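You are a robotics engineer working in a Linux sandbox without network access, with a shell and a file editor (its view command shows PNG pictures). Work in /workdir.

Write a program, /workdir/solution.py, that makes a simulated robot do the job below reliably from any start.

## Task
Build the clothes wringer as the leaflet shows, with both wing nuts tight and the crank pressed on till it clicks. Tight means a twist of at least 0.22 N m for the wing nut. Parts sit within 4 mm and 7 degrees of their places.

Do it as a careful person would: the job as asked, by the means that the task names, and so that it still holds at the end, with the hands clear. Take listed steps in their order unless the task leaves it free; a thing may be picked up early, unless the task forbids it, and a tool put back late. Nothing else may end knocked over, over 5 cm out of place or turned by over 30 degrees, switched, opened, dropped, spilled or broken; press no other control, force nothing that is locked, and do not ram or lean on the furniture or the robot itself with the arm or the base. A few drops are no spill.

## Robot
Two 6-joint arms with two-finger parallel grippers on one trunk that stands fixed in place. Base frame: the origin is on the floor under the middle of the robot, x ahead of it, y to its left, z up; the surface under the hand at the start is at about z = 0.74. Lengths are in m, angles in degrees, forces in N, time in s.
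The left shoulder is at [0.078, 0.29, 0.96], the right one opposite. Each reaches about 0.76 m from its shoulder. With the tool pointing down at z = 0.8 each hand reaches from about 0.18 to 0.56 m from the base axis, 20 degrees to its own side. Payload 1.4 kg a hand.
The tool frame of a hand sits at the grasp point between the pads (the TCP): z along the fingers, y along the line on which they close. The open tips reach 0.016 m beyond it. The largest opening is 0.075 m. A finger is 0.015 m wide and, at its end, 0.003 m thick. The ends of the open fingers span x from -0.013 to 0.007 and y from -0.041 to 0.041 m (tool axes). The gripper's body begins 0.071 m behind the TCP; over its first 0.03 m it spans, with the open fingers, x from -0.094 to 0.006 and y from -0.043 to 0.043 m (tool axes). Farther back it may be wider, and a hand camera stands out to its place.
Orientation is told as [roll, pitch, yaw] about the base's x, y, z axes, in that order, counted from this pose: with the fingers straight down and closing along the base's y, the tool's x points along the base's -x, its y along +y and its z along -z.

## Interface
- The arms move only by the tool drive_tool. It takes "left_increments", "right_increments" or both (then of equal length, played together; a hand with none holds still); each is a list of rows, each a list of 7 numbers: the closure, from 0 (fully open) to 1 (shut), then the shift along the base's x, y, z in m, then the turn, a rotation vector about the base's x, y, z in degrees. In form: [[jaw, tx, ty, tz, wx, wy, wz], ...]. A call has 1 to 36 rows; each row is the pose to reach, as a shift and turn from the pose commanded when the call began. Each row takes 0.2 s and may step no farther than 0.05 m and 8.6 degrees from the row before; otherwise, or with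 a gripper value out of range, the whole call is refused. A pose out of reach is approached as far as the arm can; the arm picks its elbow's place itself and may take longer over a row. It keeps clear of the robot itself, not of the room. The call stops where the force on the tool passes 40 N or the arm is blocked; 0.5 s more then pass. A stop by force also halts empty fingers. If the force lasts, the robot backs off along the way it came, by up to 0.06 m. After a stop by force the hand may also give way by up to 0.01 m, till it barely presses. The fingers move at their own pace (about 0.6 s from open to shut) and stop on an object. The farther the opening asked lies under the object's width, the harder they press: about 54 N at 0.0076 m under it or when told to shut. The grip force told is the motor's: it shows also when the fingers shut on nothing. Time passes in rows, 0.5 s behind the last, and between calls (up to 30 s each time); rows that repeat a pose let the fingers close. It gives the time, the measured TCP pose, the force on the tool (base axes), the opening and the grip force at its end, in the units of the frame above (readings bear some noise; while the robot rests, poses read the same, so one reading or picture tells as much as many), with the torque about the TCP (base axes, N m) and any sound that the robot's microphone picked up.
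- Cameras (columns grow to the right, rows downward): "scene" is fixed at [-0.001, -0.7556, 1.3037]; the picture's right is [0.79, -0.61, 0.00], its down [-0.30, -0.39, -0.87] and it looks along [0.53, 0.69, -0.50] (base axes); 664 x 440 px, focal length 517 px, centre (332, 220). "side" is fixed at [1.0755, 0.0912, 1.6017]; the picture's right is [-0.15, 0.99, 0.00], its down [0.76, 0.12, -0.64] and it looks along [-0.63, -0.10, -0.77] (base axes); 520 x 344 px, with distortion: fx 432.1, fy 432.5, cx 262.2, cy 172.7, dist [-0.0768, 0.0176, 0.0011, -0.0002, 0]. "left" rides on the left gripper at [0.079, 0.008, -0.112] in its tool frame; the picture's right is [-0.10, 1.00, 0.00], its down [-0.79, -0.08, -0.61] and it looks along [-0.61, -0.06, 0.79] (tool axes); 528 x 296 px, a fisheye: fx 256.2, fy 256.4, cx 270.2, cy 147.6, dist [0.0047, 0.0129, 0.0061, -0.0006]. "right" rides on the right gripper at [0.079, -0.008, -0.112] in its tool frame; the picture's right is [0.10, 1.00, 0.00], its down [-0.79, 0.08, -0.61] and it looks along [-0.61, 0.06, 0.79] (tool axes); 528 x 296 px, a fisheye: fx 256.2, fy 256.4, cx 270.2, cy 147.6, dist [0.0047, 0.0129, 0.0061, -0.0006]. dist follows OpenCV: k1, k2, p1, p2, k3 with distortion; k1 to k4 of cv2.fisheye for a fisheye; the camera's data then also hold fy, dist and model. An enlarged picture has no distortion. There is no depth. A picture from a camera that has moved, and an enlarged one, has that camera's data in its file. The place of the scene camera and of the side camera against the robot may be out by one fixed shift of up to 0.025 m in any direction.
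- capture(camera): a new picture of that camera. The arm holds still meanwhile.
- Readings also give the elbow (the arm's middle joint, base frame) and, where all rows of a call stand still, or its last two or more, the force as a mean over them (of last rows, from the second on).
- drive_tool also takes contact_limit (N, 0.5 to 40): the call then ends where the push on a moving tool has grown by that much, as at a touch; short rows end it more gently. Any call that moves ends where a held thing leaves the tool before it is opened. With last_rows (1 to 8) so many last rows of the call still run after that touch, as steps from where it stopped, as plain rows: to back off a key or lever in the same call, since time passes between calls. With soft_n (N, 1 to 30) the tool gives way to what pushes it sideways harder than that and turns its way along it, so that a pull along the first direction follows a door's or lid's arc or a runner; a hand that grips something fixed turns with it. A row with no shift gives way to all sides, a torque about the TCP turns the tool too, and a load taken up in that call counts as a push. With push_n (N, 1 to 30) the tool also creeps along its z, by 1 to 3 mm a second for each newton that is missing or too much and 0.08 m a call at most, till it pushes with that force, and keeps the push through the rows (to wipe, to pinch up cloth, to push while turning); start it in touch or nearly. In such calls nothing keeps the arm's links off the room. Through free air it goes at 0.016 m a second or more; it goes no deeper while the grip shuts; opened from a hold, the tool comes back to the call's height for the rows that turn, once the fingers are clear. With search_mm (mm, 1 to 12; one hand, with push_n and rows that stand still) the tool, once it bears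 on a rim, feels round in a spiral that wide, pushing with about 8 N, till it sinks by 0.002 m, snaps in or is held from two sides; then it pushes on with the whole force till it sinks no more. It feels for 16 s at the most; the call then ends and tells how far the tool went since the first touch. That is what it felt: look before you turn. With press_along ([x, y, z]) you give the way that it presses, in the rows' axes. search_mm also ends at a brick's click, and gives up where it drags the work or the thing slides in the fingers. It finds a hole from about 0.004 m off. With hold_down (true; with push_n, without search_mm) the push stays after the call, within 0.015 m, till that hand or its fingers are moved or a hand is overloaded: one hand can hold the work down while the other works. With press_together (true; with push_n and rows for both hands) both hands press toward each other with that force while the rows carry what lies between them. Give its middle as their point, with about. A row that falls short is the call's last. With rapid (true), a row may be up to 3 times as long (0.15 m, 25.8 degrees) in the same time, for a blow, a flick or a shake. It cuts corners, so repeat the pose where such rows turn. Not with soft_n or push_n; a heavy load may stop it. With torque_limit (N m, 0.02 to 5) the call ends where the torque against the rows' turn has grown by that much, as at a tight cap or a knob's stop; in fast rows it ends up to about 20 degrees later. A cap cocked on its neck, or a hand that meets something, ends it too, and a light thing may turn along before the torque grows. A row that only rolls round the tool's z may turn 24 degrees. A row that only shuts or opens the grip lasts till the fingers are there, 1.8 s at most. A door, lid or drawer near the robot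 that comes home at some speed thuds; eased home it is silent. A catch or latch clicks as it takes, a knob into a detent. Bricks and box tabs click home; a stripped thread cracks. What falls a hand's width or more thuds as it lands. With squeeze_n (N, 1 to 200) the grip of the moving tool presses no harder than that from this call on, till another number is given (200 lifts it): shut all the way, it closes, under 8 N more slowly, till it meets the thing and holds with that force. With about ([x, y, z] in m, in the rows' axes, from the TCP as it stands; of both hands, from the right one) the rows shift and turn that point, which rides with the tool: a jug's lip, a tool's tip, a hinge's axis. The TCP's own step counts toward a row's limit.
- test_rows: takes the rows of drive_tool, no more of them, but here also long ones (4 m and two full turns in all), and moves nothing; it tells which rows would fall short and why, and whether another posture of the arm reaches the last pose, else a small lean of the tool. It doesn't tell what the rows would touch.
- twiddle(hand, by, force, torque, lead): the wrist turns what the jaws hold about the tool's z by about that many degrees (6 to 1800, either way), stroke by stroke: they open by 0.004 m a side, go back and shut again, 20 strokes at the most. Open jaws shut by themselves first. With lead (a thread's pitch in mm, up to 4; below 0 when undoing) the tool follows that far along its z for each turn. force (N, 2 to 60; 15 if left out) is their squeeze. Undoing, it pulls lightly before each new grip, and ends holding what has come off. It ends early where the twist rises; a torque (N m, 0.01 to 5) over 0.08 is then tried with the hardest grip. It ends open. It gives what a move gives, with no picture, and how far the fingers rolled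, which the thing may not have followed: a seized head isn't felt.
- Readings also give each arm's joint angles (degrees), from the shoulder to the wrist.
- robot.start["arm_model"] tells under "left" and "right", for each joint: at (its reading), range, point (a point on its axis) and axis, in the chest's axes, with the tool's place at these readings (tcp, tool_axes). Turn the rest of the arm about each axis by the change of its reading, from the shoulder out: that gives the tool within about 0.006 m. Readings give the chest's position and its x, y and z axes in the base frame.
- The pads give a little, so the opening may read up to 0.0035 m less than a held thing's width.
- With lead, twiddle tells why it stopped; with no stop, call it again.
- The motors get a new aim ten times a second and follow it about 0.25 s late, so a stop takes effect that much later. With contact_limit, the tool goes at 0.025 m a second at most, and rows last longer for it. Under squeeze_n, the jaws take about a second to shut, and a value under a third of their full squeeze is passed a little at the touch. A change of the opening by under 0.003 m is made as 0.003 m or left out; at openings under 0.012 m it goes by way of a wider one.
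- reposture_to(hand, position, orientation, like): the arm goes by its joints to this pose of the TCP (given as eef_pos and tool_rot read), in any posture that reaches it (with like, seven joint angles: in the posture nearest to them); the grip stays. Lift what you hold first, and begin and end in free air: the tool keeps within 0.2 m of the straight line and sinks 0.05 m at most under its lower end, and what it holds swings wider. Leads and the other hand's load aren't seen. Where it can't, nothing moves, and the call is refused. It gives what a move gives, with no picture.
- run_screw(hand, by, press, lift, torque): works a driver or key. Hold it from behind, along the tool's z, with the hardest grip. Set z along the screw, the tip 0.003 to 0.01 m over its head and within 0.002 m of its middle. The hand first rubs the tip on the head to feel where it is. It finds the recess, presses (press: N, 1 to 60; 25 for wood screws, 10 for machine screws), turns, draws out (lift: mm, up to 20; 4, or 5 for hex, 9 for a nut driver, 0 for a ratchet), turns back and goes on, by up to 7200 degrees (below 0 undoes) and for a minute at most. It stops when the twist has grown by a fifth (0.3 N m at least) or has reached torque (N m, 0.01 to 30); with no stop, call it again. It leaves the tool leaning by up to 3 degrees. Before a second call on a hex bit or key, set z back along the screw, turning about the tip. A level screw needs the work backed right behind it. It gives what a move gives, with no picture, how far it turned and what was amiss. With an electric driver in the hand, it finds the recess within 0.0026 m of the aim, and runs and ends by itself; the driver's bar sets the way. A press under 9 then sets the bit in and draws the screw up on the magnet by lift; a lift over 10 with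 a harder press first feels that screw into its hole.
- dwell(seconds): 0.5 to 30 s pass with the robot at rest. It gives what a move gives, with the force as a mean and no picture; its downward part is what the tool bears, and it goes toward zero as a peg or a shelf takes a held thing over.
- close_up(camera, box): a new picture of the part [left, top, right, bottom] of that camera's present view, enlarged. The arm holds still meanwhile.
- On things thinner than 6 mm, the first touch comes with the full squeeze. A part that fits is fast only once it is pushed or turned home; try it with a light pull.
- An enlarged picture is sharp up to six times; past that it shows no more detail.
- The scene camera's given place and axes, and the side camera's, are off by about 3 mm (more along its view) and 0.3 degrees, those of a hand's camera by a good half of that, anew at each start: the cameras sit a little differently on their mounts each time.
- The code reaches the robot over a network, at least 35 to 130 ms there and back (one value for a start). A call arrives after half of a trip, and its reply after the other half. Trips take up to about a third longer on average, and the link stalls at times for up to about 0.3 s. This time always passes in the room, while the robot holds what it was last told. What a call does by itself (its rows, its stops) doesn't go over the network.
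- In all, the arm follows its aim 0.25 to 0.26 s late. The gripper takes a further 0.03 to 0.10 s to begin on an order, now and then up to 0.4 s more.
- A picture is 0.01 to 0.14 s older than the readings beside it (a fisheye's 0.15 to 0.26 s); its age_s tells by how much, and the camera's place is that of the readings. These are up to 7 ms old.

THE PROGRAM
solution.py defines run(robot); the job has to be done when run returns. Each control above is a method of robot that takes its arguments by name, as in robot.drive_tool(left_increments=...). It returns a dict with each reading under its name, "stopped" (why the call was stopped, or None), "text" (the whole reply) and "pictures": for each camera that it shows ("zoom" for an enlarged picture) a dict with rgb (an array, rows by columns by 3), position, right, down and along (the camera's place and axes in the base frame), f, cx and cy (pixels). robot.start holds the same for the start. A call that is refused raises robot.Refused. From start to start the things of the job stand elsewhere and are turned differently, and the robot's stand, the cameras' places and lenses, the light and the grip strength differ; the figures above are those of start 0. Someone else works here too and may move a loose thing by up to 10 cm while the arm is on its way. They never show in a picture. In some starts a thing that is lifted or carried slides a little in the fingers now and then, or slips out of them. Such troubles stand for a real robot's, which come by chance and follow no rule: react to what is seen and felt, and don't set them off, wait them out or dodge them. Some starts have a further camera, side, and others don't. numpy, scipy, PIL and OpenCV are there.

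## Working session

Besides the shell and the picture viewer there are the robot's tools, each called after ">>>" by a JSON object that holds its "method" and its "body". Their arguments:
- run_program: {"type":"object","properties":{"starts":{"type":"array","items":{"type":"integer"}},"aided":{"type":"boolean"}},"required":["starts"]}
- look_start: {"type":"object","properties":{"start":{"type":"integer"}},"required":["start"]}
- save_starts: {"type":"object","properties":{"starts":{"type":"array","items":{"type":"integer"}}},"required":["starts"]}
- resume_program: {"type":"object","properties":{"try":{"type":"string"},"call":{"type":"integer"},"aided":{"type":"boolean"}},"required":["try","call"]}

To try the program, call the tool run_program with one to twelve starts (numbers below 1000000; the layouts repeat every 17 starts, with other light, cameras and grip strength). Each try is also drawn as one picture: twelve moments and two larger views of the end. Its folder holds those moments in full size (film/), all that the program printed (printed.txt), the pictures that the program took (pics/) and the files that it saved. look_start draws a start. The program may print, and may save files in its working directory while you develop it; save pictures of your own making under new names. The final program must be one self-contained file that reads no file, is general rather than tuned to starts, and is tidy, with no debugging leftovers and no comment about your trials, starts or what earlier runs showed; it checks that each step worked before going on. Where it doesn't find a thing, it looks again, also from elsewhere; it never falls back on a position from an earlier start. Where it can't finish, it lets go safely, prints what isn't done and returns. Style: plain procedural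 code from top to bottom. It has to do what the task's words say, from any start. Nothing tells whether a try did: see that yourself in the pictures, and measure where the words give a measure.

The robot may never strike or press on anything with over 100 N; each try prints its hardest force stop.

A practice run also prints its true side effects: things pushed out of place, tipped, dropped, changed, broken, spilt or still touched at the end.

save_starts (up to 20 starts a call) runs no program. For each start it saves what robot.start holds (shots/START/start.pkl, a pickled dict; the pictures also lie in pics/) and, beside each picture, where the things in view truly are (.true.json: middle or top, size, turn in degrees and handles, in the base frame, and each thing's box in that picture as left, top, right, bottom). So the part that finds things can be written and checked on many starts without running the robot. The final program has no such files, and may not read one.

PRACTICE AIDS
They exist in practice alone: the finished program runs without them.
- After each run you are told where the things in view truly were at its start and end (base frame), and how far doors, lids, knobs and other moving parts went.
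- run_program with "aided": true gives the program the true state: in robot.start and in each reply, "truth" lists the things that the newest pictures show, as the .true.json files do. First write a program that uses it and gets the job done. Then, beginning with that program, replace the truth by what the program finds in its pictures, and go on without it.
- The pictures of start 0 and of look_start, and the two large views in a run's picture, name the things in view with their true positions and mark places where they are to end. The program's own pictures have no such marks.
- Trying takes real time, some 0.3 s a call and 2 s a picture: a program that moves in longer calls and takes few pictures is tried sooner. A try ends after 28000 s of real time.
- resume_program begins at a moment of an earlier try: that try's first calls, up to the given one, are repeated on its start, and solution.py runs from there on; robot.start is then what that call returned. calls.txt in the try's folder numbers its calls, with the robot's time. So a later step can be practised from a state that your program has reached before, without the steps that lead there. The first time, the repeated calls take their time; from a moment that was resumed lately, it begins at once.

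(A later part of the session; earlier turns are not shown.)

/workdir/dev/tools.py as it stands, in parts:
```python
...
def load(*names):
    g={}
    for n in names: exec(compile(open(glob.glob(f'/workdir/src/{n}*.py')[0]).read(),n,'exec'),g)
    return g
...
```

```bash
cd /workdir; cat src/65_search.py; cat src/85_handling.py
```

```text
# ---------------------------------------------------------------- finding things on the table

UPRIGHT = np.eye(3)
NUT_ON_ITS_SIDE = [rot(X, 90) @ rot(Z, roll) for roll in (19, -19)]
BOARD = 8 * MM
PLANKS = ('bridge', 'feed board')
LARGE_PARTS = ('drip pan', 'grey roller', 'cream roller', 'crank', *PLANKS)
SMALL_PARTS = ('bottom bearing', 'tall bearing', 'pinned bearing', 'spring', 'wing nut')
WHITE = np.log(255 + 25)
TINTS = {'drip pan': (0.55, 0, 0.02), 'grey roller': (0.25, -0.035, 0), 'cream roller': (0.53, 0.02, 0.045),
         'crank': (-0.18, 0.58, 0.11), 'bridge': (0.03, 0.45, 0.09), 'feed board': (0.28, 0.18, 0.31)}


def turned(rotations, first, last, step):
    return [rot(Z, yaw) @ rotation for rotation in rotations for yaw in np.arange(first, last, step)]


def ways_to_lie(kind, toppled=False):
    """The rotations in which a kind of part may be found."""
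    if kind == 'spring':
        return turned([UPRIGHT], 0, 360, 90) + turned([rot(X, lean) @ rot(Z, spin) for lean in (90, 58) for spin in (0, 120, 240)], 0, 360, 15)
    if kind == 'wing nut':
        return turned([UPRIGHT] + toppled * [rot(X, 180)], 0, 180, 12) + turned(NUT_ON_ITS_SIDE + toppled * [rot(X, 120)], 0, 360, 12)
    if kind == 'crank':
        return turned([rot(Y, -90)] + toppled * [rot(Y, 90)], 0, 360, 10)
    if 'bearing' in kind:
        standing = turned([UPRIGHT], 0, 180, 12)
        leaning = [rot(Y, lean) @ rotation for lean in (20, -20) for rotation in standing]
        return standing + leaning + toppled * turned([rot(X, 180), rot(X, 90), rot(Y, 90)], 0, 360, 12)
    if kind in PLANKS and toppled:
        return turned([UPRIGHT], 0, 180, 4) + turned([rot(Y, roll) for roll in (20, 55, 90)], 0, 360, 4)
    if kind == 'parts board':
        return turned([UPRIGHT], -3 - 9 * toppled, 4 + 9 * toppled, 3)
    return turned([UPRIGHT], 0, 360, 4) if toppled else turned([UPRIGHT], 82, 99, 4)


def resting(kind, rotation, point, level):
    """The pose of a part that is turned so and rests at that level, its middle over the point."""
    model = FRAME if kind == 'frame' else MODELS[kind]
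    middle = rotation @ model.centre
    return pose((point[0] - middle[0], point[1] - middle[1], level - (model.corners @ rotation[2]).min()), rotation)


def masked_responses(view, shrink, known):
    """The edge maps of the view, blank at known bodies; of large ones, on which parts may lie, only at their edges."""
    maps = responses(view, shrink).copy()
    mask = np.zeros(maps.shape[1:], np.uint8)
    for model, place in list(known) + view.screens:
        if model.size > 0.1:
            pixels = project(view, apply(place, model.points[visible_edges(view, model, place, most=3000)]))
            mask[tuple((pixels[:, ::-1] / shrink).astype(int).T)] = 1
        for corners in model.pieces if model.size <= 0.1 else ():
            points = apply(place, corners)
            if apply(inverse(view.pose), points)[:, 2].min() > 0.02:
                cv2.fillConvexPoly(mask, cv2.convexHull(((project(view, points) + 0.5) / shrink).astype(np.int32)), 1)
    mask = cv2.dilate(mask, np.ones((2 * round(4 / shrink) + 1,) * 2))
    mask[[0, -1]] = mask[:, [0, -1]] = 1
    maps[:, mask > 0] = 0.1
    return maps


def scan(view, maps, shrink, model, place, offsets):
    """The best of the offsets from a pose for the model's edges, as (score, pose)."""
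    index = visible_edges(view, model, place, most=120, anywhere=True)
    index = index[np.searchsorted(np.cumsum(model.lengths[index]), np.linspace(0.005, 0.995, 90) * model.lengths[index].sum())]
    points = apply(place, model.points[index])
    normals = edge_pixels(view, points, model.tangents[index] @ place[:3, :3].T)[1]
    ways = np.round(np.arctan2(normals[:, 1], normals[:, 0]) * 8 / np.pi).astype(int) % 8
    points = apply(inverse(view.pose), points).astype(np.float32)
    for some, kept in ((slice(2, None, 5), len(offsets) // 12 + 1), (slice(None), 1)):
        x, y, z = points[some].T[:, None] + (offsets @ view.pose[:3, :3]).astype(np.float32).T[:, :, None]
        scale = np.float32(view.f / shrink) / np.maximum(z, 0.02)
        rows = (y * scale + (view.cy / shrink + 0.5)).astype(np.int32).clip(0, maps.shape[1] - 1)
        columns = (x * scale + (view.cx / shrink + 0.5)).astype(np.int32).clip(0, maps.shape[2] - 1)
        scores = maps[ways[some], rows, columns].mean(1)
        offsets, best = offsets[np.argsort(-scores)[:kept]], scores.max()
    return best, shifted(place, offsets[0])


def candidates(view, kind, rotations, level, low, high, known=(), count=6):
    """The likeliest poses of a kind of thing whose middle lies between two corners of the table's plane."""
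    model = FRAME if kind == 'frame' else MODELS[kind]
    step, tile = (4 * MM, 0.12) if model.size > 0.1 else (1.6 * MM, 0.05)
    depth = np.linalg.norm(np.r_[(np.array(low) + high) / 2, level] - view.pose[:3, 3])
    shrink = int(np.clip(round(0.7 * step * view.f / depth), 1, 6))
    maps = masked_responses(view, shrink, known)
    steps = np.arange(-tile / 2, tile / 2, step)
    offsets = block(steps, steps, (0,))
    found = []
    for centre in block(*(np.arange(a + tile / 2, b + tile / 2, tile) for a, b in zip(low, high)), (level,)):
        if in_picture(view, project(view, centre), -0.4 * tile * view.f / depth):
            found += [scan(view, maps, shrink, model, resting(kind, rotation, centre, level), offsets) for rotation in rotations]
    chosen = []
    for score, place in sorted(found, key=lambda entry: -entry[0]):
        alike = sum(np.linalg.norm(apply(place, model.centre) - apply(other, model.centre)) < 0.012 for other in chosen)
        if alike < 2 and len(chosen) < count:
            chosen.append(place)
    return chosen


def on_level(view, pixel, level):
    """The point at that height which a pixel shows."""
    ray = view.pose[:3, :3] @ ((pixel[0] - view.cx) / view.f, (pixel[1] - view.cy) / view.f, 1)
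    return view.pose[:3, 3] + ray * (level - view.pose[2, 3]) / min(ray[2], -0.05)


def busy_spots(view, known, level):
    """The points at a level around which edges gather that no known body explains, the busiest first."""
    scale = view.f / np.linalg.norm(on_level(view, np.array(view.rgb.shape[1::-1]) / 2, level) - view.pose[:3, 3]) / 2
    maps = np.array([cv2.GaussianBlur(layer, (0, 0), 7 * MM * scale) for layer in masked_responses(view, 2, known)])
    busy = np.sort(maps, axis=0)[2:6].mean(0)
    rows, columns = np.nonzero((busy > 0.125) & (busy >= cv2.dilate(busy, np.ones((int(0.02 * scale) | 1,) * 2))))
    return [on_level(view, (2 * columns[k], 2 * rows[k]), level) for k in np.argsort(-busy[rows, columns])[:12]]


def holes_seen(view, model, place):
    """Evidence from whether a plank's holes look dark; its straight edges alone could be those of any board."""
    evidence = 0.0
    for hole in model.holes if unit(view.pose[:3, 3] - place[:3, 3]) @ place[:3, 2] > 0.2 else ():
        points = apply(place, np.vstack([hole, hole + block((-5, 5), (-5, 5), (0,)) * MM]))
        pixels = project(view, points)
        if in_picture(view, pixels).all() and not screened(view.screens, view.pose[:3, 3], points).any():
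            inside, *around = (view.tones[round(row), round(column)].mean() for column, row in pixels)
            evidence += 100 * (np.clip(min(around) - inside, 0, 0.5) - 0.25)
    return evidence


def crank_end_seen(view, place, known):
    """Evidence from the grey roller's longer end, whose faint edges count for little among all its others."""
    screens = known + [(MODELS['cream roller'], place)]
    fit = refine([view], [(CRANK_END, place)], apply(place, CRANK_END.centre), spread_of(MM, 1), (4, 3), screens)
    return 3 * fit.count * (fit.score - 0.25)


def tones_of(view, kind, place, known):
    """The red, green and blue tones that the view shows at some points of a part."""
    if kind in SMALL_PARTS:
        points = np.array([(corner + corners.mean(0)) / 2 for corners in MODELS[kind].pieces for corner in corners[::len(corners) // 6]])
    else:
        points = (block((0,), (-25, -35, -45), (-54.5,)) if kind == 'crank' else block((0,), range(-80, 81, 20), (5,))) * MM
    points = apply(place, points)
    pixels = project(view, points)
    pixels = pixels[in_picture(view, pixels) & ~screened(known + view.screens, view.pose[:3, 3], points)]
    return view.tones[tuple(np.round(pixels[:, ::-1]).astype(int).T)]


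def tint_seen(view, kind, tones):
    """Evidence from a part's colour. The nuts are yellower than the wood around them, the bearings redder.

    Of a large part it is known how much lighter than the picture it is, and how much redder and yellower than grey.
    """
    if kind == 'wing nut':
        return 50 * (np.clip(np.quantile(tones @ (-0.8, 1.8, -1), 0.7), 0.1, 0.6) - 0.35)
    if 'bearing' in kind:
        return 80 * (np.clip(np.median(tones @ (1, -1, 0)), 0.1, 0.35) - 0.3)
    if kind not in TINTS:
        return 0.0
    lighter, redder, yellower = TINTS[kind]
    expected = np.median(view.tones[::8, ::8, 1]) + lighter + np.array([redder, 0, -yellower])
    red, green, blue = np.median(tones, axis=0) - expected.clip(None, WHITE)
    weights = (50, 90, 150) if kind in ('crank', 'bridge') else (160 if 'roller' in kind else 100, 250, 250)
    return max(30 - np.linalg.norm(np.array([green, red - green, green - blue]) * weights), -60)


def led_by(view, views):
    return [view] + [other for other in views if other is not view]


def weigh(views, kind, place, known, in_line=True):
    """Fits a supposed part to the views, one after the other, and sums up the evidence for it.

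    In line means that the pose already matches the first view.
    """
    model = MODELS[kind]
    spread = spread_of(5 * MM, (6, 6, 8)) if model.size < 0.1 else spread_of((8 * MM, 8 * MM, 2 * MM), (0.5, 0.5, 2))
    if kind in PLANKS and place[2, 2] < 0.97:
        spread += spread_of(5 * MM, (1, 10, 1), place[:3, :3])
    find = SimpleNamespace(kind=kind, evidence=0.0, score=0.0, sightings=0, reds=[])
    for view in views:
        slack, pivot = spread + spread_of(1.5 * MM, 0.5), apply(place, model.centre)
        if in_line and view is views[0]:
            fit = refine([view], [(model, place)], pivot, slack, (8, 6, 4, 3), known)
        else:
            fit = register(view, (model, place), pivot, slack + spread_of(model.size / 60, 0), known, tries=2)
        if fit.count > 12:
            find.evidence += fit.count * (fit.score - 0.4) + holes_seen(view, model, fit.motion @ place)
            if kind == 'grey roller':
                find.evidence += crank_end_seen(view, fit.motion @ place, known)
            tones = tones_of(view, kind, fit.motion @ place, known)
            if len(tones) > (8 if kind == 'wing nut' or 'bearing' in kind else 0):
                find.evidence += tint_seen(view, kind, tones)
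                find.reds.append(np.median(tones[:, 0]))
            if fit.score > GOOD_FIT:
                place, spread = fit.motion @ place, inverse(inverse(slack) + fit.information)
                find.score, find.sightings = max(find.score, fit.score), find.sightings + 1
        if not find.sightings:
            break
    find.place, find.middle = place, apply(place, model.centre)
    return find


def lacking(kind):
    return 1 + (kind in SMALL_PARTS or kind == 'feed board') - sum(thing.kind == kind for thing in cell.things)


def overlap(first, second):
    """Whether one of two bodies has matter deep within the other's bounds."""
    for (model, place), (other, other_place) in ((first, second), (second, first)):
        cores = apply(inverse(other_place) @ place, 0.7 * model.outline + 0.3 * model.centre)
        if (distances(other, cores, 0.0) < -1.5 * MM).mean() > 0.02 or np.linalg.norm(cores.mean(0) - other.centre) < 0.012:
            return True
    return False


def times_lost(kind, point):
    return sum(np.linalg.norm(point - middle) < 0.02 for middle in cell.lost[kind])


def over_lettering(point):
    """Whether a point lies over the name on the frame's base, whose row of letters looks much like a spring."""
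    return (np.abs(apply(inverse(cell.frame.pose), point)[:2] - (-0.068, 0)) < (0.016, 0.055)).all()


def accept(finds):
    """Takes the best find at each place for true, as far as such parts are lacking. Places that have misled need more evidence."""
    taken = parts_known() + cell.fixtures
    for find in sorted(finds, key=lambda find: -find.evidence):
        body = MODELS[find.kind], find.place
        evidence, score = (12, 0.52) if find.kind in SMALL_PARTS else (50, 0.58 if 'roller' in find.kind else 0.62)
        if find.kind == 'spring':
            evidence, score = evidence + 25 * over_lettering(find.middle), 0.47
        evidence += 15 * max(0, times_lost(find.kind, find.middle) - 1)
        real = find.kind not in SMALL_PARTS or find.reds and apply(find.place, body[0].corners)[:, 2].min() > cell.table - 8 * MM
        if find.evidence > evidence and find.score > score and real and not any(overlap(body, other) for other in taken):
            taken.append(body)
            if lacking(find.kind):
                cell.things.append(make_thing(find.kind, find.place))


def with_rollers_paired(finds):
    """The rollers differ in little but their lightness, so of the finds of both only the best pair is kept."""
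    greys, creams = ([find for find in finds if find.kind == kind and find.score > 0.58 and find.reds]
                     for kind in ('grey roller', 'cream roller'))
    pairs = [[grey, cream] for grey in greys for cream in creams
             if np.linalg.norm(grey.middle - cream.middle) > 0.04 and np.mean(cream.reds) > np.mean(grey.reds) - 0.02]
    best = max(pairs, key=lambda pair: sum(max(find.evidence, 0) for find in pair), default=greys + creams)
    return best + [find for find in finds if 'roller' not in find.kind]


def parts_known(but=None):
    return bodies_of(thing for thing in cell.things if thing.kind != 'parts board' and thing is not but)


def find_large_parts(areas, kinds, reach, toppled=False):
    """Looks within reach of the middles of some areas, a list of (middle, views).

    The planks come last: when other parts are known, their straight edges mislead less.
    """
    for some in ([kind for kind in kinds if kind not in PLANKS], [kind for kind in kinds if kind in PLANKS]):
        known, finds = parts_known(), []
        for kind in filter(lacking, some):
            level = cell.table + BOARD * (0 if kind == 'parts board' else 1 + (kind in PLANKS))
            ends = [np.eye(4)] + [turn(Z, 180)] * (kind == 'grey roller')
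            for middle, views in areas:
                for view in views:
                    places = candidates(view, kind, ways_to_lie(kind, toppled), level, middle[:2] - reach, middle[:2] + reach, known)
                    finds += [weigh(led_by(view, views), kind, place @ end, known) for place in places for end in ends]
        accept(with_rollers_paired(finds))


def find_small_parts(views, kinds, toppled=False):
< truncated lines 274-277 >
... cell.table + 0.02) if any(map(lacking, kinds)) else ():
            if any(find.score > 0.62 and find.sightings > 1 and np.linalg.norm(find.middle - spot) < 0.02 for find in finds):
                continue
            for kind in filter(lacking, kinds):
                maps, shrink, least = (fine, 2, 0.24) if kind == 'spring' else (coarse, 3, 0.3)
                steps = np.arange(-15, 16, shrink / 2) * MM
                places = [resting(kind, rotation, spot, cell.table + 0.006) for rotation in ways_to_lie(kind, toppled)]
                scans = [scan(view, maps, shrink, MODELS[kind], place, block(steps, steps, (0,))) for place in places]
                finds += [weigh(led_by(view, views), kind, place, known)
                          for score, place in sorted(scans, key=lambda entry: -entry[0])[:3] if score > least]
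    accept(finds)


# ---------------------------------------------------------------- taking and passing on

def middle_of(thing):
    return apply(place_of(thing), thing.model.centre)


def in_fingers(thing):
    return thing.holder in cell.arms and thing.holder.width > max(thing.width - 5 * MM, 0.6 * MM)


def lose(thing, why):
    """Gives up on a part's pose, to look for the part anew, unless a hand still has it."""
    if not in_fingers(thing):
        forget(thing)
    raise RuntimeError(f'the {thing.kind} {why}')


def likeness(view, thing, model, place):
    screens = bodies_of(other for other in cell.things if other is not thing)
    fit = register(view, (model, place), middle_of(thing), spread_of(4 * MM, 3), screens, 2)
    return fit.count * (fit.score - 0.2)


def find_spin(view, thing):
    """Gives a spring the coil whose spin about its axis fits its close views best."""
    thing.spins += [likeness(view, thing, coil, thing.pose) for coil in COILS]
    thing.model = COILS[np.argmax(2 * thing.spins + np.roll(thing.spins, 1) + np.roll(thing.spins, -1))]


def find_side(view, thing):
    """Finds out on which wing a nut rests, or which way up a bottom bearing is; these look much alike."""
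    turns = [turn(Z, 38), turn(Z, -38)] if thing.kind == 'wing nut' else [about(pose(thing.model.centre), turn(X, 180))]
    place = max((thing.pose @ motion for motion in turns), key=lambda place: likeness(view, thing, thing.model, place))
    if likeness(view, thing, thing.model, place) > likeness(view, thing, thing.model, thing.pose) + 5:
        thing.pose = place


def look_at_grip(arm, thing):
    """Looks at the part where the fingers are, or are going. Tells whether it is there."""
    if thing.kind in SMALL_PARTS:
        view = snap(arm, middle_of(thing), 0.05)
    else:
        view = snap(arm, apply(true_pose(arm), 0.02 * Z), 0.08 if thing.kind == 'crank' else 0.2)
    if thing.kind == 'spring' and thing.holder is None:
        find_spin(view, thing)
    if thing.kind in ('wing nut', 'bottom bearing') and thing.holder is None:
        find_side(view, thing)
    return observe(view, thing)


def open_jaws(arm, tool, width):
    """Opens the jaws beyond a width, as far as they would have room at a pose."""
    def room(opening):
        return clearance(gripper(opening), tool[None], surroundings(arm))[0]

    opening = width + 2 * SLACK + MM
    while opening < width + 0.022 and room(opening + 3 * MM) > min(2.5 * MM, room(opening) + 0.5 * MM):
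        opening += 3 * MM
    set_jaws(arm, opening)


def way_in(arm, tool):
    """The shift, in tool axes, from which the open hand best comes to a pose: in its fingers' plane, with most room."""
    up = unit(tool[2, :3] * (1, 0, 1))
    shifts = [length * way for length in (0.07, 0.05) for way in (-Z, unit(up - Z), up)]
    merits = []
    for shift in shifts:
        postures = postures_for(arm, tool @ pose(np.outer((1, 0.75, 0.5, 0.25), shift)))
        room = np.minimum(room_along(arm, postures), (0.01, 0.007, 0.004, 0.003))
        merits.append(room.sum() + MM * min(leeway(postures).min() - 2, 0) - 0.3 * MM * len(merits))
    return shifts[np.argmax(merits)]


def take(arm, thing, grip):
    """Brings the open hand to a grip on a part, looking at the part on the way, and shuts it.

    It stops short if the part turns out to lie so differently that the grip has to be chosen anew. Tells whether it took it.
    """
    def tool(share):
        return place_of(thing) @ grip.poses[0] @ pose(share * back)

    width, back = grip.widths[0], -Z
    arm.tried.append(tool(0))
    open_jaws(arm, tool(0), width)
    back = way_in(arm, tool(0))
    travel(arm, tool(1))
    if thing.holder in cell.arms:
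        take_up(thing, 1.5 * MM, 1)
    else:
        take_up(thing, 4 * MM, 3 if thing.kind in SMALL_PARTS else (0.5, 0.5, 1.5))
    for share, pace, leave in ((0.028 / np.linalg.norm(back), 0.012, 0.02), (0, 0.007, 0.012), (0, 0.007, 0.006)):
        aimed = tool(0)
        between_fingers = gap(true_pose(arm), aimed)[0] < 0.01
        if not (look_at_grip(arm, thing) or between_fingers or hidden_from(arm, thing)):
            draw_back(arm)
            lose(thing, 'is not where it was')
        length, angle = gap(tool(0), aimed)
        if length > leave or angle > 800 * leave:
            draw_back(arm)
            return False
        if gap(true_pose(arm), tool(share))[0] > 1.5 * MM:
            glide(arm, tool(share), pace=pace)
    shift, spin = difference(inverse(tool(0)) @ true_pose(arm), np.eye(4))
    set_jaws(arm, 0)
    if not width - 4.5 * MM < arm.width < width + 3 * MM or arm.width < 0.6 * MM:
        found = arm.width
        let_go(arm, found)
        lose(thing, f'was missed by the fingers, which shut to {found / MM:.0f} mm')
    thing.holder, thing.width, thing.borne = arm, width, 0.0
    thing.pose = thing.as_taken = inverse(grip.poses[0] @ pose(shift * (1, 0, 1), rot(spin * Y)))
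    return True


def let_go(arm, width):
    """Opens the jaws and draws back. Jaws that have shut on nothing stay shut, or they might spread inside something."""
    if width > 0.6 * MM:
        open_jaws(arm, true_pose(arm), width)
    draw_back(arm)
    if finger_room(arm) < 4 * MM:
        draw_back(arm)


def finger_room(arm):
    return clearance(gripper(arm.width)[:2], true_pose(arm)[None], surroundings(arm))[0]


def draw_back(arm):
    """Draws the hand back in its fingers' plane, by the roomiest of some straight ways, until it is clear.

    The wrist may rise on the way, where the robot's platform is behind it.
    """
    tool = true_pose(arm)
    back, side, options, steps = -tool[:3, 2], tool[:3, 0], [], np.arange(1, 13)
    ways = unit(np.array([back, Z + back, Z, Z - X, back - X, -X, back + side, back - side]))
    ways -= np.outer(ways @ tool[:3, 1], tool[:3, 1])
    for way in unit(ways[np.linalg.norm(ways, axis=1) > 0.6]):
        for rising in (0, 1.2, 2.5):
            run = moved(tool, np.outer(0.008 * steps, way), np.outer(rising * steps, np.cross(back, Z)))
            postures = postures_for(arm, run)
            room = np.minimum(room_along(arm, postures), 4 * clearance(gripper(arm.width), run, [(STAND, np.eye(4))]))
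            room += 3 * MM * (leeway(postures) - 1).clip(None, 0)
            for count in steps[2:]:
                tightness = ((room[:count] - 5 * MM).clip(None, 0) ** 2).sum() / MM
                options.append((tightness + 8 * max(0.013 - room[count - 1], 0) + 2 * MM * count + 0.015 * rising, run[count - 1]))
    glide(arm, min(options, key=lambda option: option[0])[1], pace=0.008)


def hidden_from(arm, thing):
    """Whether the fingers and other things hide most of a part from the hand's camera."""
    screens = bodies_of(other for other in cell.things if other is not thing) + cell.fixtures + arm_bodies(arm)[:2]
    return screened(screens, eye_of(arm), apply(place_of(thing), thing.model.points[::5])).mean() > 0.45


def check_hold(arm, thing):
    """Makes sure that the part is in the hand, and measures how it sits there. One that can't be made out is laid down."""
    if not in_fingers(thing):
        lose(thing, 'has slipped out of the fingers')
    cell.subject = thing
    for thing.pose, scale in ((thing.pose, 1), (thing.pose, 4), (thing.as_taken, 2)):
        set_doubt(SUBJECT_ERRORS, scale ** 2 * spread_of((1.5 * MM, 0.5 * MM, 1.5 * MM), (1, 4, 1), thing.pose[:3, :3].T))
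        if hidden_from(arm, thing) or look_at_grip(arm, thing):
            return
    put_away(arm, thing)
    lose(thing, 'is not seen in the hand')


def guiding_seat(thing):
    """The seat in whose guides a part is, if there is one."""
    for seat in cell.seats:
        if seat.kind == thing.kind:
            offset = offsets(thing, seat, 0).mean(0)
            if np.linalg.norm(across(seat, offset)) < 0.02 and abs(offset @ seat.way) < seat.mouth:
                return seat
    return None


def pull_free(arm, thing):
    """Draws a held part some way out of the guides in which it is. If it is stuck there, the hand lets go of it."""
    seat, start = guiding_seat(thing), true_pose(arm)
    if seat is not None:
        work(arm, [shifted(start, -0.025 * cell.frame.pose[:3, :3] @ seat.way)] * 2, 0.006)
        relax(arm)
        if in_fingers(thing) and gap(true_pose(arm), start)[0] < 0.01:
            hand_over(thing, None)
            let_go(arm, thing.width)
            raise RuntimeError(f'the {thing.kind} is stuck in its guides')


def pick_up(arm, thing, grip):
    park(other_arm(arm))
    if take(arm, thing, grip):
        thing.borne, thing.home = WEIGHTS.get(thing.kind, 0.0), place_of(thing)
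        if guiding_seat(thing) is None:
            glide(arm, shifted(true_pose(arm), 0.04 * Z), pace=0.012)
        pull_free(arm, thing)
        check_hold(arm, thing)


def set_down(arm, thing, place):
    """Sets a small part down so that it touches the board before the jaws open."""
    sinking = apply(place, thing.model.corners)[:, 2].min() - cell.table - BOARD + 1.5 * MM
    park(other_arm(arm))
    travel(arm, shifted(place @ inverse(thing.pose), 0.02 * Z))
    check_hold(arm, thing)
    glide(arm, shifted(place @ inverse(thing.pose), -sinking * Z), pace=0.005)
    thing.pose, thing.holder = place, None
    let_go(arm, thing.width)
    thing.pose = resting(thing.kind, rot(Z, yaw_of(place)), place[:, 3], cell.table + BOARD)


def put_away(arm, thing, elsewhere=False):
    """Lays a held part down where it was taken from, or else as it hangs at the nearest free spot of the table.

    Elsewhere means turned and nearer to the arm, so that other grips come into reach.
    """
    pull_free(arm, thing)
    movers, tool = gripper(arm.width + 0.02) + [(thing.model, thing.pose)], true_pose(arm)
    level = tool[2, 3] - height_of(movers, tool[None])[0] + cell.table + BOARD + 3 * MM
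    spots = block(np.arange(0.3, 0.52, 0.04), np.arange(-0.56, 0.6, 0.04), (level,))
    tools = np.vstack([pose(spots, rotation) for rotation in turned([tool[:3, :3]], -90, 91, 30)])
    tools = tools[(leeway(postures_for(arm, tools)) > 3) & ((tools @ thing.pose)[:, 0] @ (*thing.model.centre, 1) > near_limit())]
    tools = tools[clearance(movers, tools, surroundings(arm), 0.02) > 0.015]
    homes = shifted(thing.home @ symmetries(thing.kind), MM * Z)
    costs = costs_at(arm, grip_on(thing), homes, obstacles_for(thing), cell.table)[0]
    homes = homes[likely(costs, 2 * (thing.home[2, 3] < cell.table + 0.06 and not elsewhere))] @ inverse(thing.pose)
    if elsewhere:
        tool = moved(tool, (arm.foot - tool[:3, 3]) / 4, -90 * arm.side * Z)
    for goal in [*homes, *sorted(tools, key=lambda goal: np.dot(gap(goal, tool), (1, 0.002)))[:5]]:
        postures = route(arm, goal, 400)
        if postures is not None:
            travel(arm, goal, postures)
            hand_over(thing, None)
            return let_go(arm, thing.width)
    raise RuntimeError(f'there is no place to lay the {thing.kind} down')


def nudge(thing):
    """Sweeps a part that no hand can grip a little way toward open ground, with the shut fingertips."""
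    def tips(way):
        """Where they begin and end, just above the boards."""
        level = max(apply(thing.pose, thing.model.corners)[:, 2].min(), cell.table + BOARD) + 3 * MM
        return pose(np.r_[middle_of(thing)[:2], level] + np.outer((-thing.model.size - 8 * MM, 0.015), way))

    leans = np.array([tool_pose(0 * Z, tilt, yaw, roll) for tilt, yaw, roll in block((0, 15, 30), range(-90, 91, 45), range(0, 360, 30))])
    holds = SimpleNamespace(poses=leans @ pose(-FINGERTIPS), widths=np.zeros(len(leans)))
    obstacles, options = obstacles_for(thing), []
    above_boards = middle_of(thing)[2] > cell.table + BOARD + 2 * MM
    barriers = parts_known(but=thing) + cell.fixtures if above_boards else obstacles
    for way in directions((90,), range(0, 360, 30)):
        room = clearance(bodies_of([thing]), pose(np.outer((0.015, 0.03), way)), barriers, 0.05).min()
        remoteness = abs(middle_of(thing)[0] + 0.03 * way[0] - 0.38)
        for arm in cell.arms if room > 0 else ():
            costs = sum(costs_at(arm, holds, place[None], bodies, cell.table + BOARD)[:, 0]
                        for place, bodies in zip(tips(way), (obstacles + bodies_of([thing]), obstacles)))
            options.append((costs.min() + 0.05 / room + 100 * remoteness, arm, way, holds.poses[costs.argmin()]))
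    cost, arm, way, hold = min(options, key=lambda option: option[0], default=(np.inf, None, None, None))
    if cost < np.inf:
        park(other_arm(arm))
        set_jaws(arm, 0)
        travel(arm, shifted(tips(way)[0] @ hold, 0.04 * Z))
        take_up(thing, 4 * MM, 3)
        observe(snap(arm, middle_of(thing), 0.05), thing)
        start, end = tips(way) @ hold
        arm.tried.append(start)
        glide(arm, start, pace=0.007)
        work(arm, [end] * 2, 0.004)
        thing.pose = shifted(thing.pose, 0.03 * way)
        relax(arm)
        draw_back(arm)


def pass_on(arm, thing, place, grip):
    taker, width = other_arm(arm), thing.width
    park(taker)
    travel(arm, place @ inverse(thing.pose))
    check_hold(arm, thing)
    if take(taker, thing, grip):
        thing.borne = WEIGHTS.get(thing.kind, 0.0)
        drive(taker, [taker.command])
        let_go(arm, width)
        park(arm)
        check_hold(taker, thing)


def carry_on(thing, seat):
    """Takes a held part one step nearer to its seat: into it, to the other hand, or down for a better grip."""
    arm, grip = thing.holder, grip_on(thing)
    (direct,), (seat.goal,), (seat.height,) = seat_costs(arm, thing, grip, seat)
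    if direct > 6:
        onward = onward_costs(thing, seat)
        (staged,), stage = ways_by_stage(arm, thing, grip, onward)
        (passed,), meeting, takes = ways_by_hand(arm, thing, grip, onward)
        if passed < min(direct - 2, staged):
            return pass_on(arm, thing, meeting[0], takes[0])
        if staged < direct - 2:
            return set_down(arm, thing, stage[0])
    if direct == np.inf:
        return put_away(arm, thing, thing.kind in SMALL_PARTS)
    return insert(arm, thing, seat)
```

```bash
cd /workdir; cat dev/sheet.py; python3 - <<'E'
import json,glob,numpy as np
for run,lo,hi in (('058_start121',330,620),):
    fs=sorted(glob.glob(f'runs/{run}/pics/*_zoom.json'))
    print(len(fs), fs[-1])
    print(json.load(open(fs[400])))
E
sed -n '840,900p' runs/058_start121/calls.txt | tr '\n' ';'
```

```text
import sys,cv2,numpy as np,glob,os
def sheet(files,out,n=3,scale=1.0):
    ims=[]
    for f in files:
        im=cv2.imread(f)
        if scale!=1: im=cv2.resize(im,None,fx=scale,fy=scale,interpolation=cv2.INTER_AREA if scale<1 else cv2.INTER_CUBIC)
        cv2.putText(im,os.path.basename(f)[:-4],(3,12),0,.42,(0,255,255),1);ims.append(im)
    H=max(i.shape[0] for i in ims);W=max(i.shape[1] for i in ims)
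    ims=[cv2.copyMakeBorder(i,0,H-i.shape[0],0,W-i.shape[1],0) for i in ims]
    while len(ims)%n: ims.append(np.zeros_like(ims[0]))
    cv2.imwrite(out,np.vstack([np.hstack(ims[i:i+n]) for i in range(0,len(ims),n)]))
if __name__=='__main__':
    d=sys.argv[1]
    if d=='last': d=sorted(glob.glob('/workdir/runs/*'))[-1]
    elif d.isdigit(): d=glob.glob('/workdir/runs/%03d_*'%int(d))[0]
    n=int(sys.argv[2]);sc=float(sys.argv[3]);fs=[]
    for a in sys.argv[4:]:
        if '-' in a:
            lo,hi=map(int,a.split('-'))
            for i in range(lo,hi+1): fs+=sorted(glob.glob(f'{d}/pics/{i:03d}_*.png'))
        elif a.isdigit(): fs+=sorted(glob.glob(f'{d}/pics/{int(a):03d}_*.png'))
        else: fs+=sorted(glob.glob(f'{d}/{a}'))
    sheet(fs,'/workdir/v/s.png',n,sc)
704 runs/058_start121/pics/998_zoom.json
{'position': [0.4498, 0.1897, 0.9627], 'right': [0.0261, 0.9967, 0.0769], 'down': [-0.0714, -0.0749, 0.9947], 'along': [0.9971, -0.0315, 0.0693], 'f': 646.2, 'cx': 284.0, 'cy': 444.9, 'age_s': 0.197}
840 1739.1 s close_up;841 1741.1 s drive_tool;842 1741.2 s close_up;843 1753.8 s drive_tool;844 1753.8 s close_up;845 1756.1 s drive_tool;846 1756.2 s close_up;847 1767.9 s drive_tool;848 1768.0 s close_up;849 1770.7 s drive_tool;850 1770.8 s close_up;851 1778.2 s drive_tool;852 1778.3 s close_up;853 1781.6 s drive_tool;854 1781.7 s close_up;855 1790.6 s drive_tool;856 1790.7 s close_up;857 1792.7 s drive_tool;858 1792.8 s close_up;859 1801.0 s drive_tool;860 1801.1 s close_up;861 1803.5 s drive_tool;862 1803.6 s close_up;863 1809.2 s drive_tool;864 1813.0 s drive_tool;865 1814.8 s drive_tool;866 1814.9 s close_up;867 1818.8 s drive_tool;868 1818.9 s close_up;869 1826.5 s drive_tool;870 1826.6 s close_up;871 1828.1 s drive_tool;872 1828.2 s close_up;873 1840.4 s drive_tool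;874 1840.5 s close_up;875 1844.7 s drive_tool;876 1844.8 s close_up;877 1854.3 s drive_tool;878 1858.2 s drive_tool;879 1858.3 s close_up;880 1862.8 s drive_tool;881 1862.9 s close_up;882 1880.9 s drive_tool;883 1881.0 s close_up;884 1883.7 s drive_tool;885 1883.8 s close_up;886 1892.1 s drive_tool;887 1892.2 s close_up;888 1893.7 s drive_tool;889 1893.8 s close_up;890 1912.4 s drive_tool;891 1912.5 s close_up;892 1914.1 s drive_tool;893 1914.1 s close_up;894 1920.0 s drive_tool;895 1920.0 s close_up;896 1921.8 s drive_tool;897 1921.8 s close_up;898 1937.3 s drive_tool;899 1937.4 s close_up;900 1940.1 s drive_tool;
```

```bash
cd /workdir; cat > dev/line.py <<'E'
import sys,glob,json,os,re,numpy as np
def line(run):
    fs=sorted(glob.glob(f'/workdir/runs/{run}/pics/*_zoom.json'),key=lambda f:int(os.path.basename(f).split('_')[0]))
    calls=[l.split() for l in open(f'/workdir/runs/{run}/calls.txt') if 'close_up' in l]
    return [(int(c[0]),float(c[1]),f) for c,f in zip(calls,fs)],len(calls),len(fs)
if __name__=='__main__':
    L,a,b=line(sys.argv[1]);print(a,b)
    for c,t,f in L:
        if int(sys.argv[2])<=c<=int(sys.argv[3]):
            j=json.load(open(f));print(c,t,os.path.basename(f)[:-10],np.round(j['position'],2),np.round(j['along'],1),int(j['f']))
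E
python3 dev/line.py 058_start121 690 900 | awk 'NR%2==1'; ls runs/058_start121/film
```

```text
704 704
695 1278.7 747 [ 0.46 -0.11  1.04] [ 0.3  0.4 -0.9] 561
699 1290.0 751 [ 0.64 -0.29  0.98] [ 0.1  0.8 -0.5] 568
703 1303.5 755 [ 0.31 -0.07  1.03] [ 0.3  0.3 -0.9] 552
708 1321.2 760 [0.17 0.19 1.04] [ 0.4 -0.2 -0.9] 562
712 1343.7 765 [0.46 0.5  1.04] [ 0.4 -0.2 -0.9] 562
716 1354.2 769 [0.23 0.16 1.04] [ 0.3 -0.5 -0.8] 561
720 1375.0 773 [0.56 0.49 1.01] [ 0.5 -0.1 -0.9] 556
724 1383.6 777 [0.17 0.34 1.04] [ 0.6  0.1 -0.8] 558
728 1401.4 781 [0.32 0.5  1.04] [ 0.5  0.  -0.8] 565
734 1417.3 788 [ 0.15 -0.11  1.04] [ 0.3  0.4 -0.9] 561
738 1437.0 792 [ 0.46 -0.25  1.04] [ 0.5  0.3 -0.8] 565
743 1446.9 797 [ 0.57 -0.21  1.04] [ 0.5 -0.3 -0.8] 567
748 1455.6 802 [ 0.31 -0.21  1.04] [ 0.6  0.1 -0.8] 558
753 1470.0 807 [0.17 0.49 1.04] [ 0.4  0.2 -0.9] 558
758 1491.6 813 [ 0.16 -0.21  1.04] [ 0.5  0.2 -0.8] 565
763 1512.9 818 [ 0.46 -0.37  1.04] [ 0.5  0.2 -0.8] 565
767 1521.3 822 [ 0.61 -0.37  1.05] [ 0.3  0.2 -0.9] 574
771 1527.8 826 [ 0.32 -0.36  1.04] [ 0.6 -0.  -0.8] 562
775 1537.0 830 [ 0.18 -0.37  1.04] [ 0.6 -0.2 -0.8] 558
779 1556.7 834 [ 0.47 -0.52  1.04] [ 0.5  0.2 -0.9] 565
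783 1571.4 839 [ 0.57 -0.51  1.02] [ 0.6  0.2 -0.8] 565
787 1590.3 843 [ 0.32 -0.51  1.04] [ 0.6 -0.  -0.8] 562
791 1609.3 847 [ 0.18 -0.52  1.04] [ 0.4 -0.3 -0.8] 552
801 1635.0 857 [0.35 0.2  1.13] [ 0.8 -0.2 -0.6] 409
806 1645.0 862 [0.45 0.31 1.05] [ 0.7 -0.6 -0.3] 1165
809 1653.9 865 [0.54 0.25 1.14] [ 0.  -0.5 -0.9] 1126
814 1669.5 871 [0.42 0.04 0.99] [0.7 0.7 0.1] 1174
825 1693.3 882 [0.51 0.24 1.04] [ 0.3  0.1 -1. ] 561
829 1704.9 886 [0.47 0.24 1.03] [ 0.4  0.2 -0.9] 552
835 1720.5 892 [0.46 0.05 1.04] [ 0.2 -0.1 -1. ] 565
840 1739.1 897 [0.58 0.2  1.02] [ 0.4  0.4 -0.8] 565
844 1753.8 902 [0.32 0.19 1.04] [ 0.5  0.1 -0.8] 556
848 1768.0 906 [0.47 0.35 1.04] [ 0.4 -0.2 -0.9] 558
852 1778.3 910 [0.32 0.08 1.04] [ 0.3 -0.3 -0.9] 555
856 1790.7 914 [0.61 0.39 1.04] [ 0.3 -0.3 -0.9] 565
860 1801.1 918 [0.32 0.35 1.04] [ 0.6  0.  -0.8] 555
866 1814.9 924 [ 0.46 -0.1   1.04] [ 0.3  0.4 -0.9] 565
870 1826.6 928 [ 0.64 -0.29  0.98] [ 0.1  0.8 -0.5] 568
874 1840.5 932 [ 0.3  -0.07  1.04] [ 0.3  0.3 -0.9] 561
879 1858.3 938 [0.17 0.19 1.04] [ 0.4 -0.1 -0.9] 562
883 1881.0 942 [0.46 0.5  1.04] [ 0.4 -0.2 -0.9] 561
887 1892.2 946 [0.23 0.16 1.04] [ 0.3 -0.5 -0.8] 565
891 1912.5 950 [0.56 0.49 1.02] [ 0.5 -0.1 -0.9] 565
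895 1920.0 954 [0.17 0.34 1.04] [ 0.5  0.1 -0.8] 571
899 1937.4 958 [0.32 0.49 1.04] [ 0.5  0.  -0.8] 561
00_0s.png
01_110s.png
02_204s.png
03_423s.png
04_660s.png
05_1141s.png
06_1416s.png
07_1953s.png
08_2406s.png
09_3293s.png
10_3873s.png
11_4445s.png
```

```bash
cd /workdir; python3 dev/line.py 058_start121 590 694 | awk '{printf "%s ",$0; if(NR%2==0) print ""}'
```

```text
704 704 592 1034.1 640 [ 0.44 -0.02  0.93] [0.8 0.6 0. ] 997 
593 1034.5 641 [ 0.36 -0.08  1.13] [ 0.9  0.4 -0.2] 1349 594 1035.0 642 [ 0.36 -0.08  1.13] [ 0.9  0.4 -0.2] 1040 
599 1050.5 647 [0.43 0.16 0.97] [ 0.1  0.1 -1. ] 1092 601 1052.9 649 [0.43 0.16 0.93] [ 0.1  0.1 -1. ] 891 
603 1055.4 651 [0.42 0.16 0.9 ] [ 0.1  0.1 -1. ] 756 607 1059.6 655 [0.42 0.16 0.94] [ 0.1  0.1 -1. ] 757 
609 1065.2 657 [0.46 0.11 0.97] [0.9 0.5 0.1] 752 610 1065.5 658 [0.46 0.11 0.97] [0.9 0.5 0.1] 617 
613 1074.8 661 [ 0.66 -0.09  1.03] [-0.5  0.8 -0.1] 366 614 1075.3 662 [ 0.66 -0.09  1.03] [-0.5  0.8 -0.1] 1148 
616 1077.8 665 [0.46 0.11 0.95] [0.9 0.5 0.2] 593 617 1078.3 666 [ 0.66 -0.09  1.03] [-0.5  0.8 -0.1] 1140 
619 1080.9 668 [0.46 0.12 0.95] [0.9 0.5 0.2] 588 620 1081.3 669 [ 0.66 -0.09  1.03] [-0.5  0.8 -0.1] 1153 
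622 1083.8 671 [0.46 0.12 0.94] [0.9 0.5 0.2] 582 623 1084.3 672 [ 0.66 -0.09  1.03] [-0.5  0.8 -0.1] 1151 
629 1093.2 678 [0.48 0.32 0.96] [ 0.6 -0.8  0.2] 920 630 1095.3 679 [ 0.66 -0.09  1.03] [-0.5  0.8 -0.1] 1543 
634 1110.7 683 [0.52 0.24 1.14] [ 0.1 -0.5 -0.9] 938 635 1111.0 684 [0.52 0.24 1.14] [ 0.1 -0.5 -0.9] 1137 
637 1117.4 686 [0.53 0.12 1.14] [ 0.1  0.1 -1. ] 906 638 1117.7 687 [0.53 0.12 1.14] [ 0.1  0.1 -1. ] 1076 
642 1133.1 691 [0.42 0.04 0.99] [0.6 0.8 0.1] 942 643 1133.4 692 [0.42 0.04 0.99] [0.6 0.8 0.1] 1197 
651 1149.6 701 [0.4  0.26 1.13] [ 0.7 -0.3 -0.7] 407 654 1157.5 704 [0.51 0.24 1.04] [ 0.3  0.1 -1. ] 565 
656 1159.6 706 [0.48 0.31 1.  ] [ 0.4 -0.2 -0.9] 558 658 1169.5 708 [0.47 0.24 1.04] [ 0.4  0.2 -0.9] 555 
660 1171.6 710 [0.46 0.35 1.01] [ 0.4 -0.2 -0.9] 562 664 1184.5 714 [0.46 0.05 1.04] [ 0.2 -0.1 -1. ] 565 
666 1187.9 716 [0.46 0.2  1.  ] [ 0.4 -0.6 -0.7] 556 669 1202.7 720 [0.58 0.19 1.02] [ 0.4  0.4 -0.8] 568 
671 1204.8 722 [0.57 0.31 1.  ] [ 0.5 -0.  -0.9] 562 673 1218.3 724 [0.32 0.19 1.04] [ 0.5  0.1 -0.8] 556 
675 1220.5 726 [0.31 0.34 1.01] [ 0.6 -0.3 -0.7] 558 677 1231.3 728 [0.46 0.35 1.04] [ 0.4 -0.2 -0.9] 558 
679 1234.2 730 [0.42 0.45 1.  ] [ 0.7 -0.4 -0.7] 552 681 1241.1 732 [0.32 0.08 1.04] [ 0.3 -0.3 -0.9] 556 
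683 1244.6 734 [0.31 0.19 1.01] [ 0.6 -0.5 -0.7] 565 685 1254.1 736 [0.61 0.39 1.04] [ 0.3 -0.3 -0.9] 571 
687 1256.1 738 [0.56 0.45 1.  ] [ 0.5 -0.5 -0.7] 555 689 1264.2 740 [0.32 0.34 1.04] [ 0.6  0.  -0.8] 558 
691 1266.8 743 [0.27 0.45 1.01] [ 0.7 -0.1 -0.7] 565 
```

```bash
cd /workdir; python3 dev/sheet.py runs/058_start121 4 0.7 649 655 658 662 668 669 671 672 678 679 683 684 686 687 691 692; sed -n 620,632p runs/058_start121/calls.txt
```

```text
620 1081.3 s close_up
621 1083.7 s drive_tool
622 1083.8 s close_up
623 1084.3 s close_up
624 1087.6 s drive_tool
625 1089.0 s drive_tool
626 1090.2 s drive_tool
627 1091.2 s drive_tool
628 1093.2 s drive_tool
629 1093.2 s close_up
630 1095.3 s close_up
631 1100.9 s drive_tool
632 1104.3 s drive_tool
```

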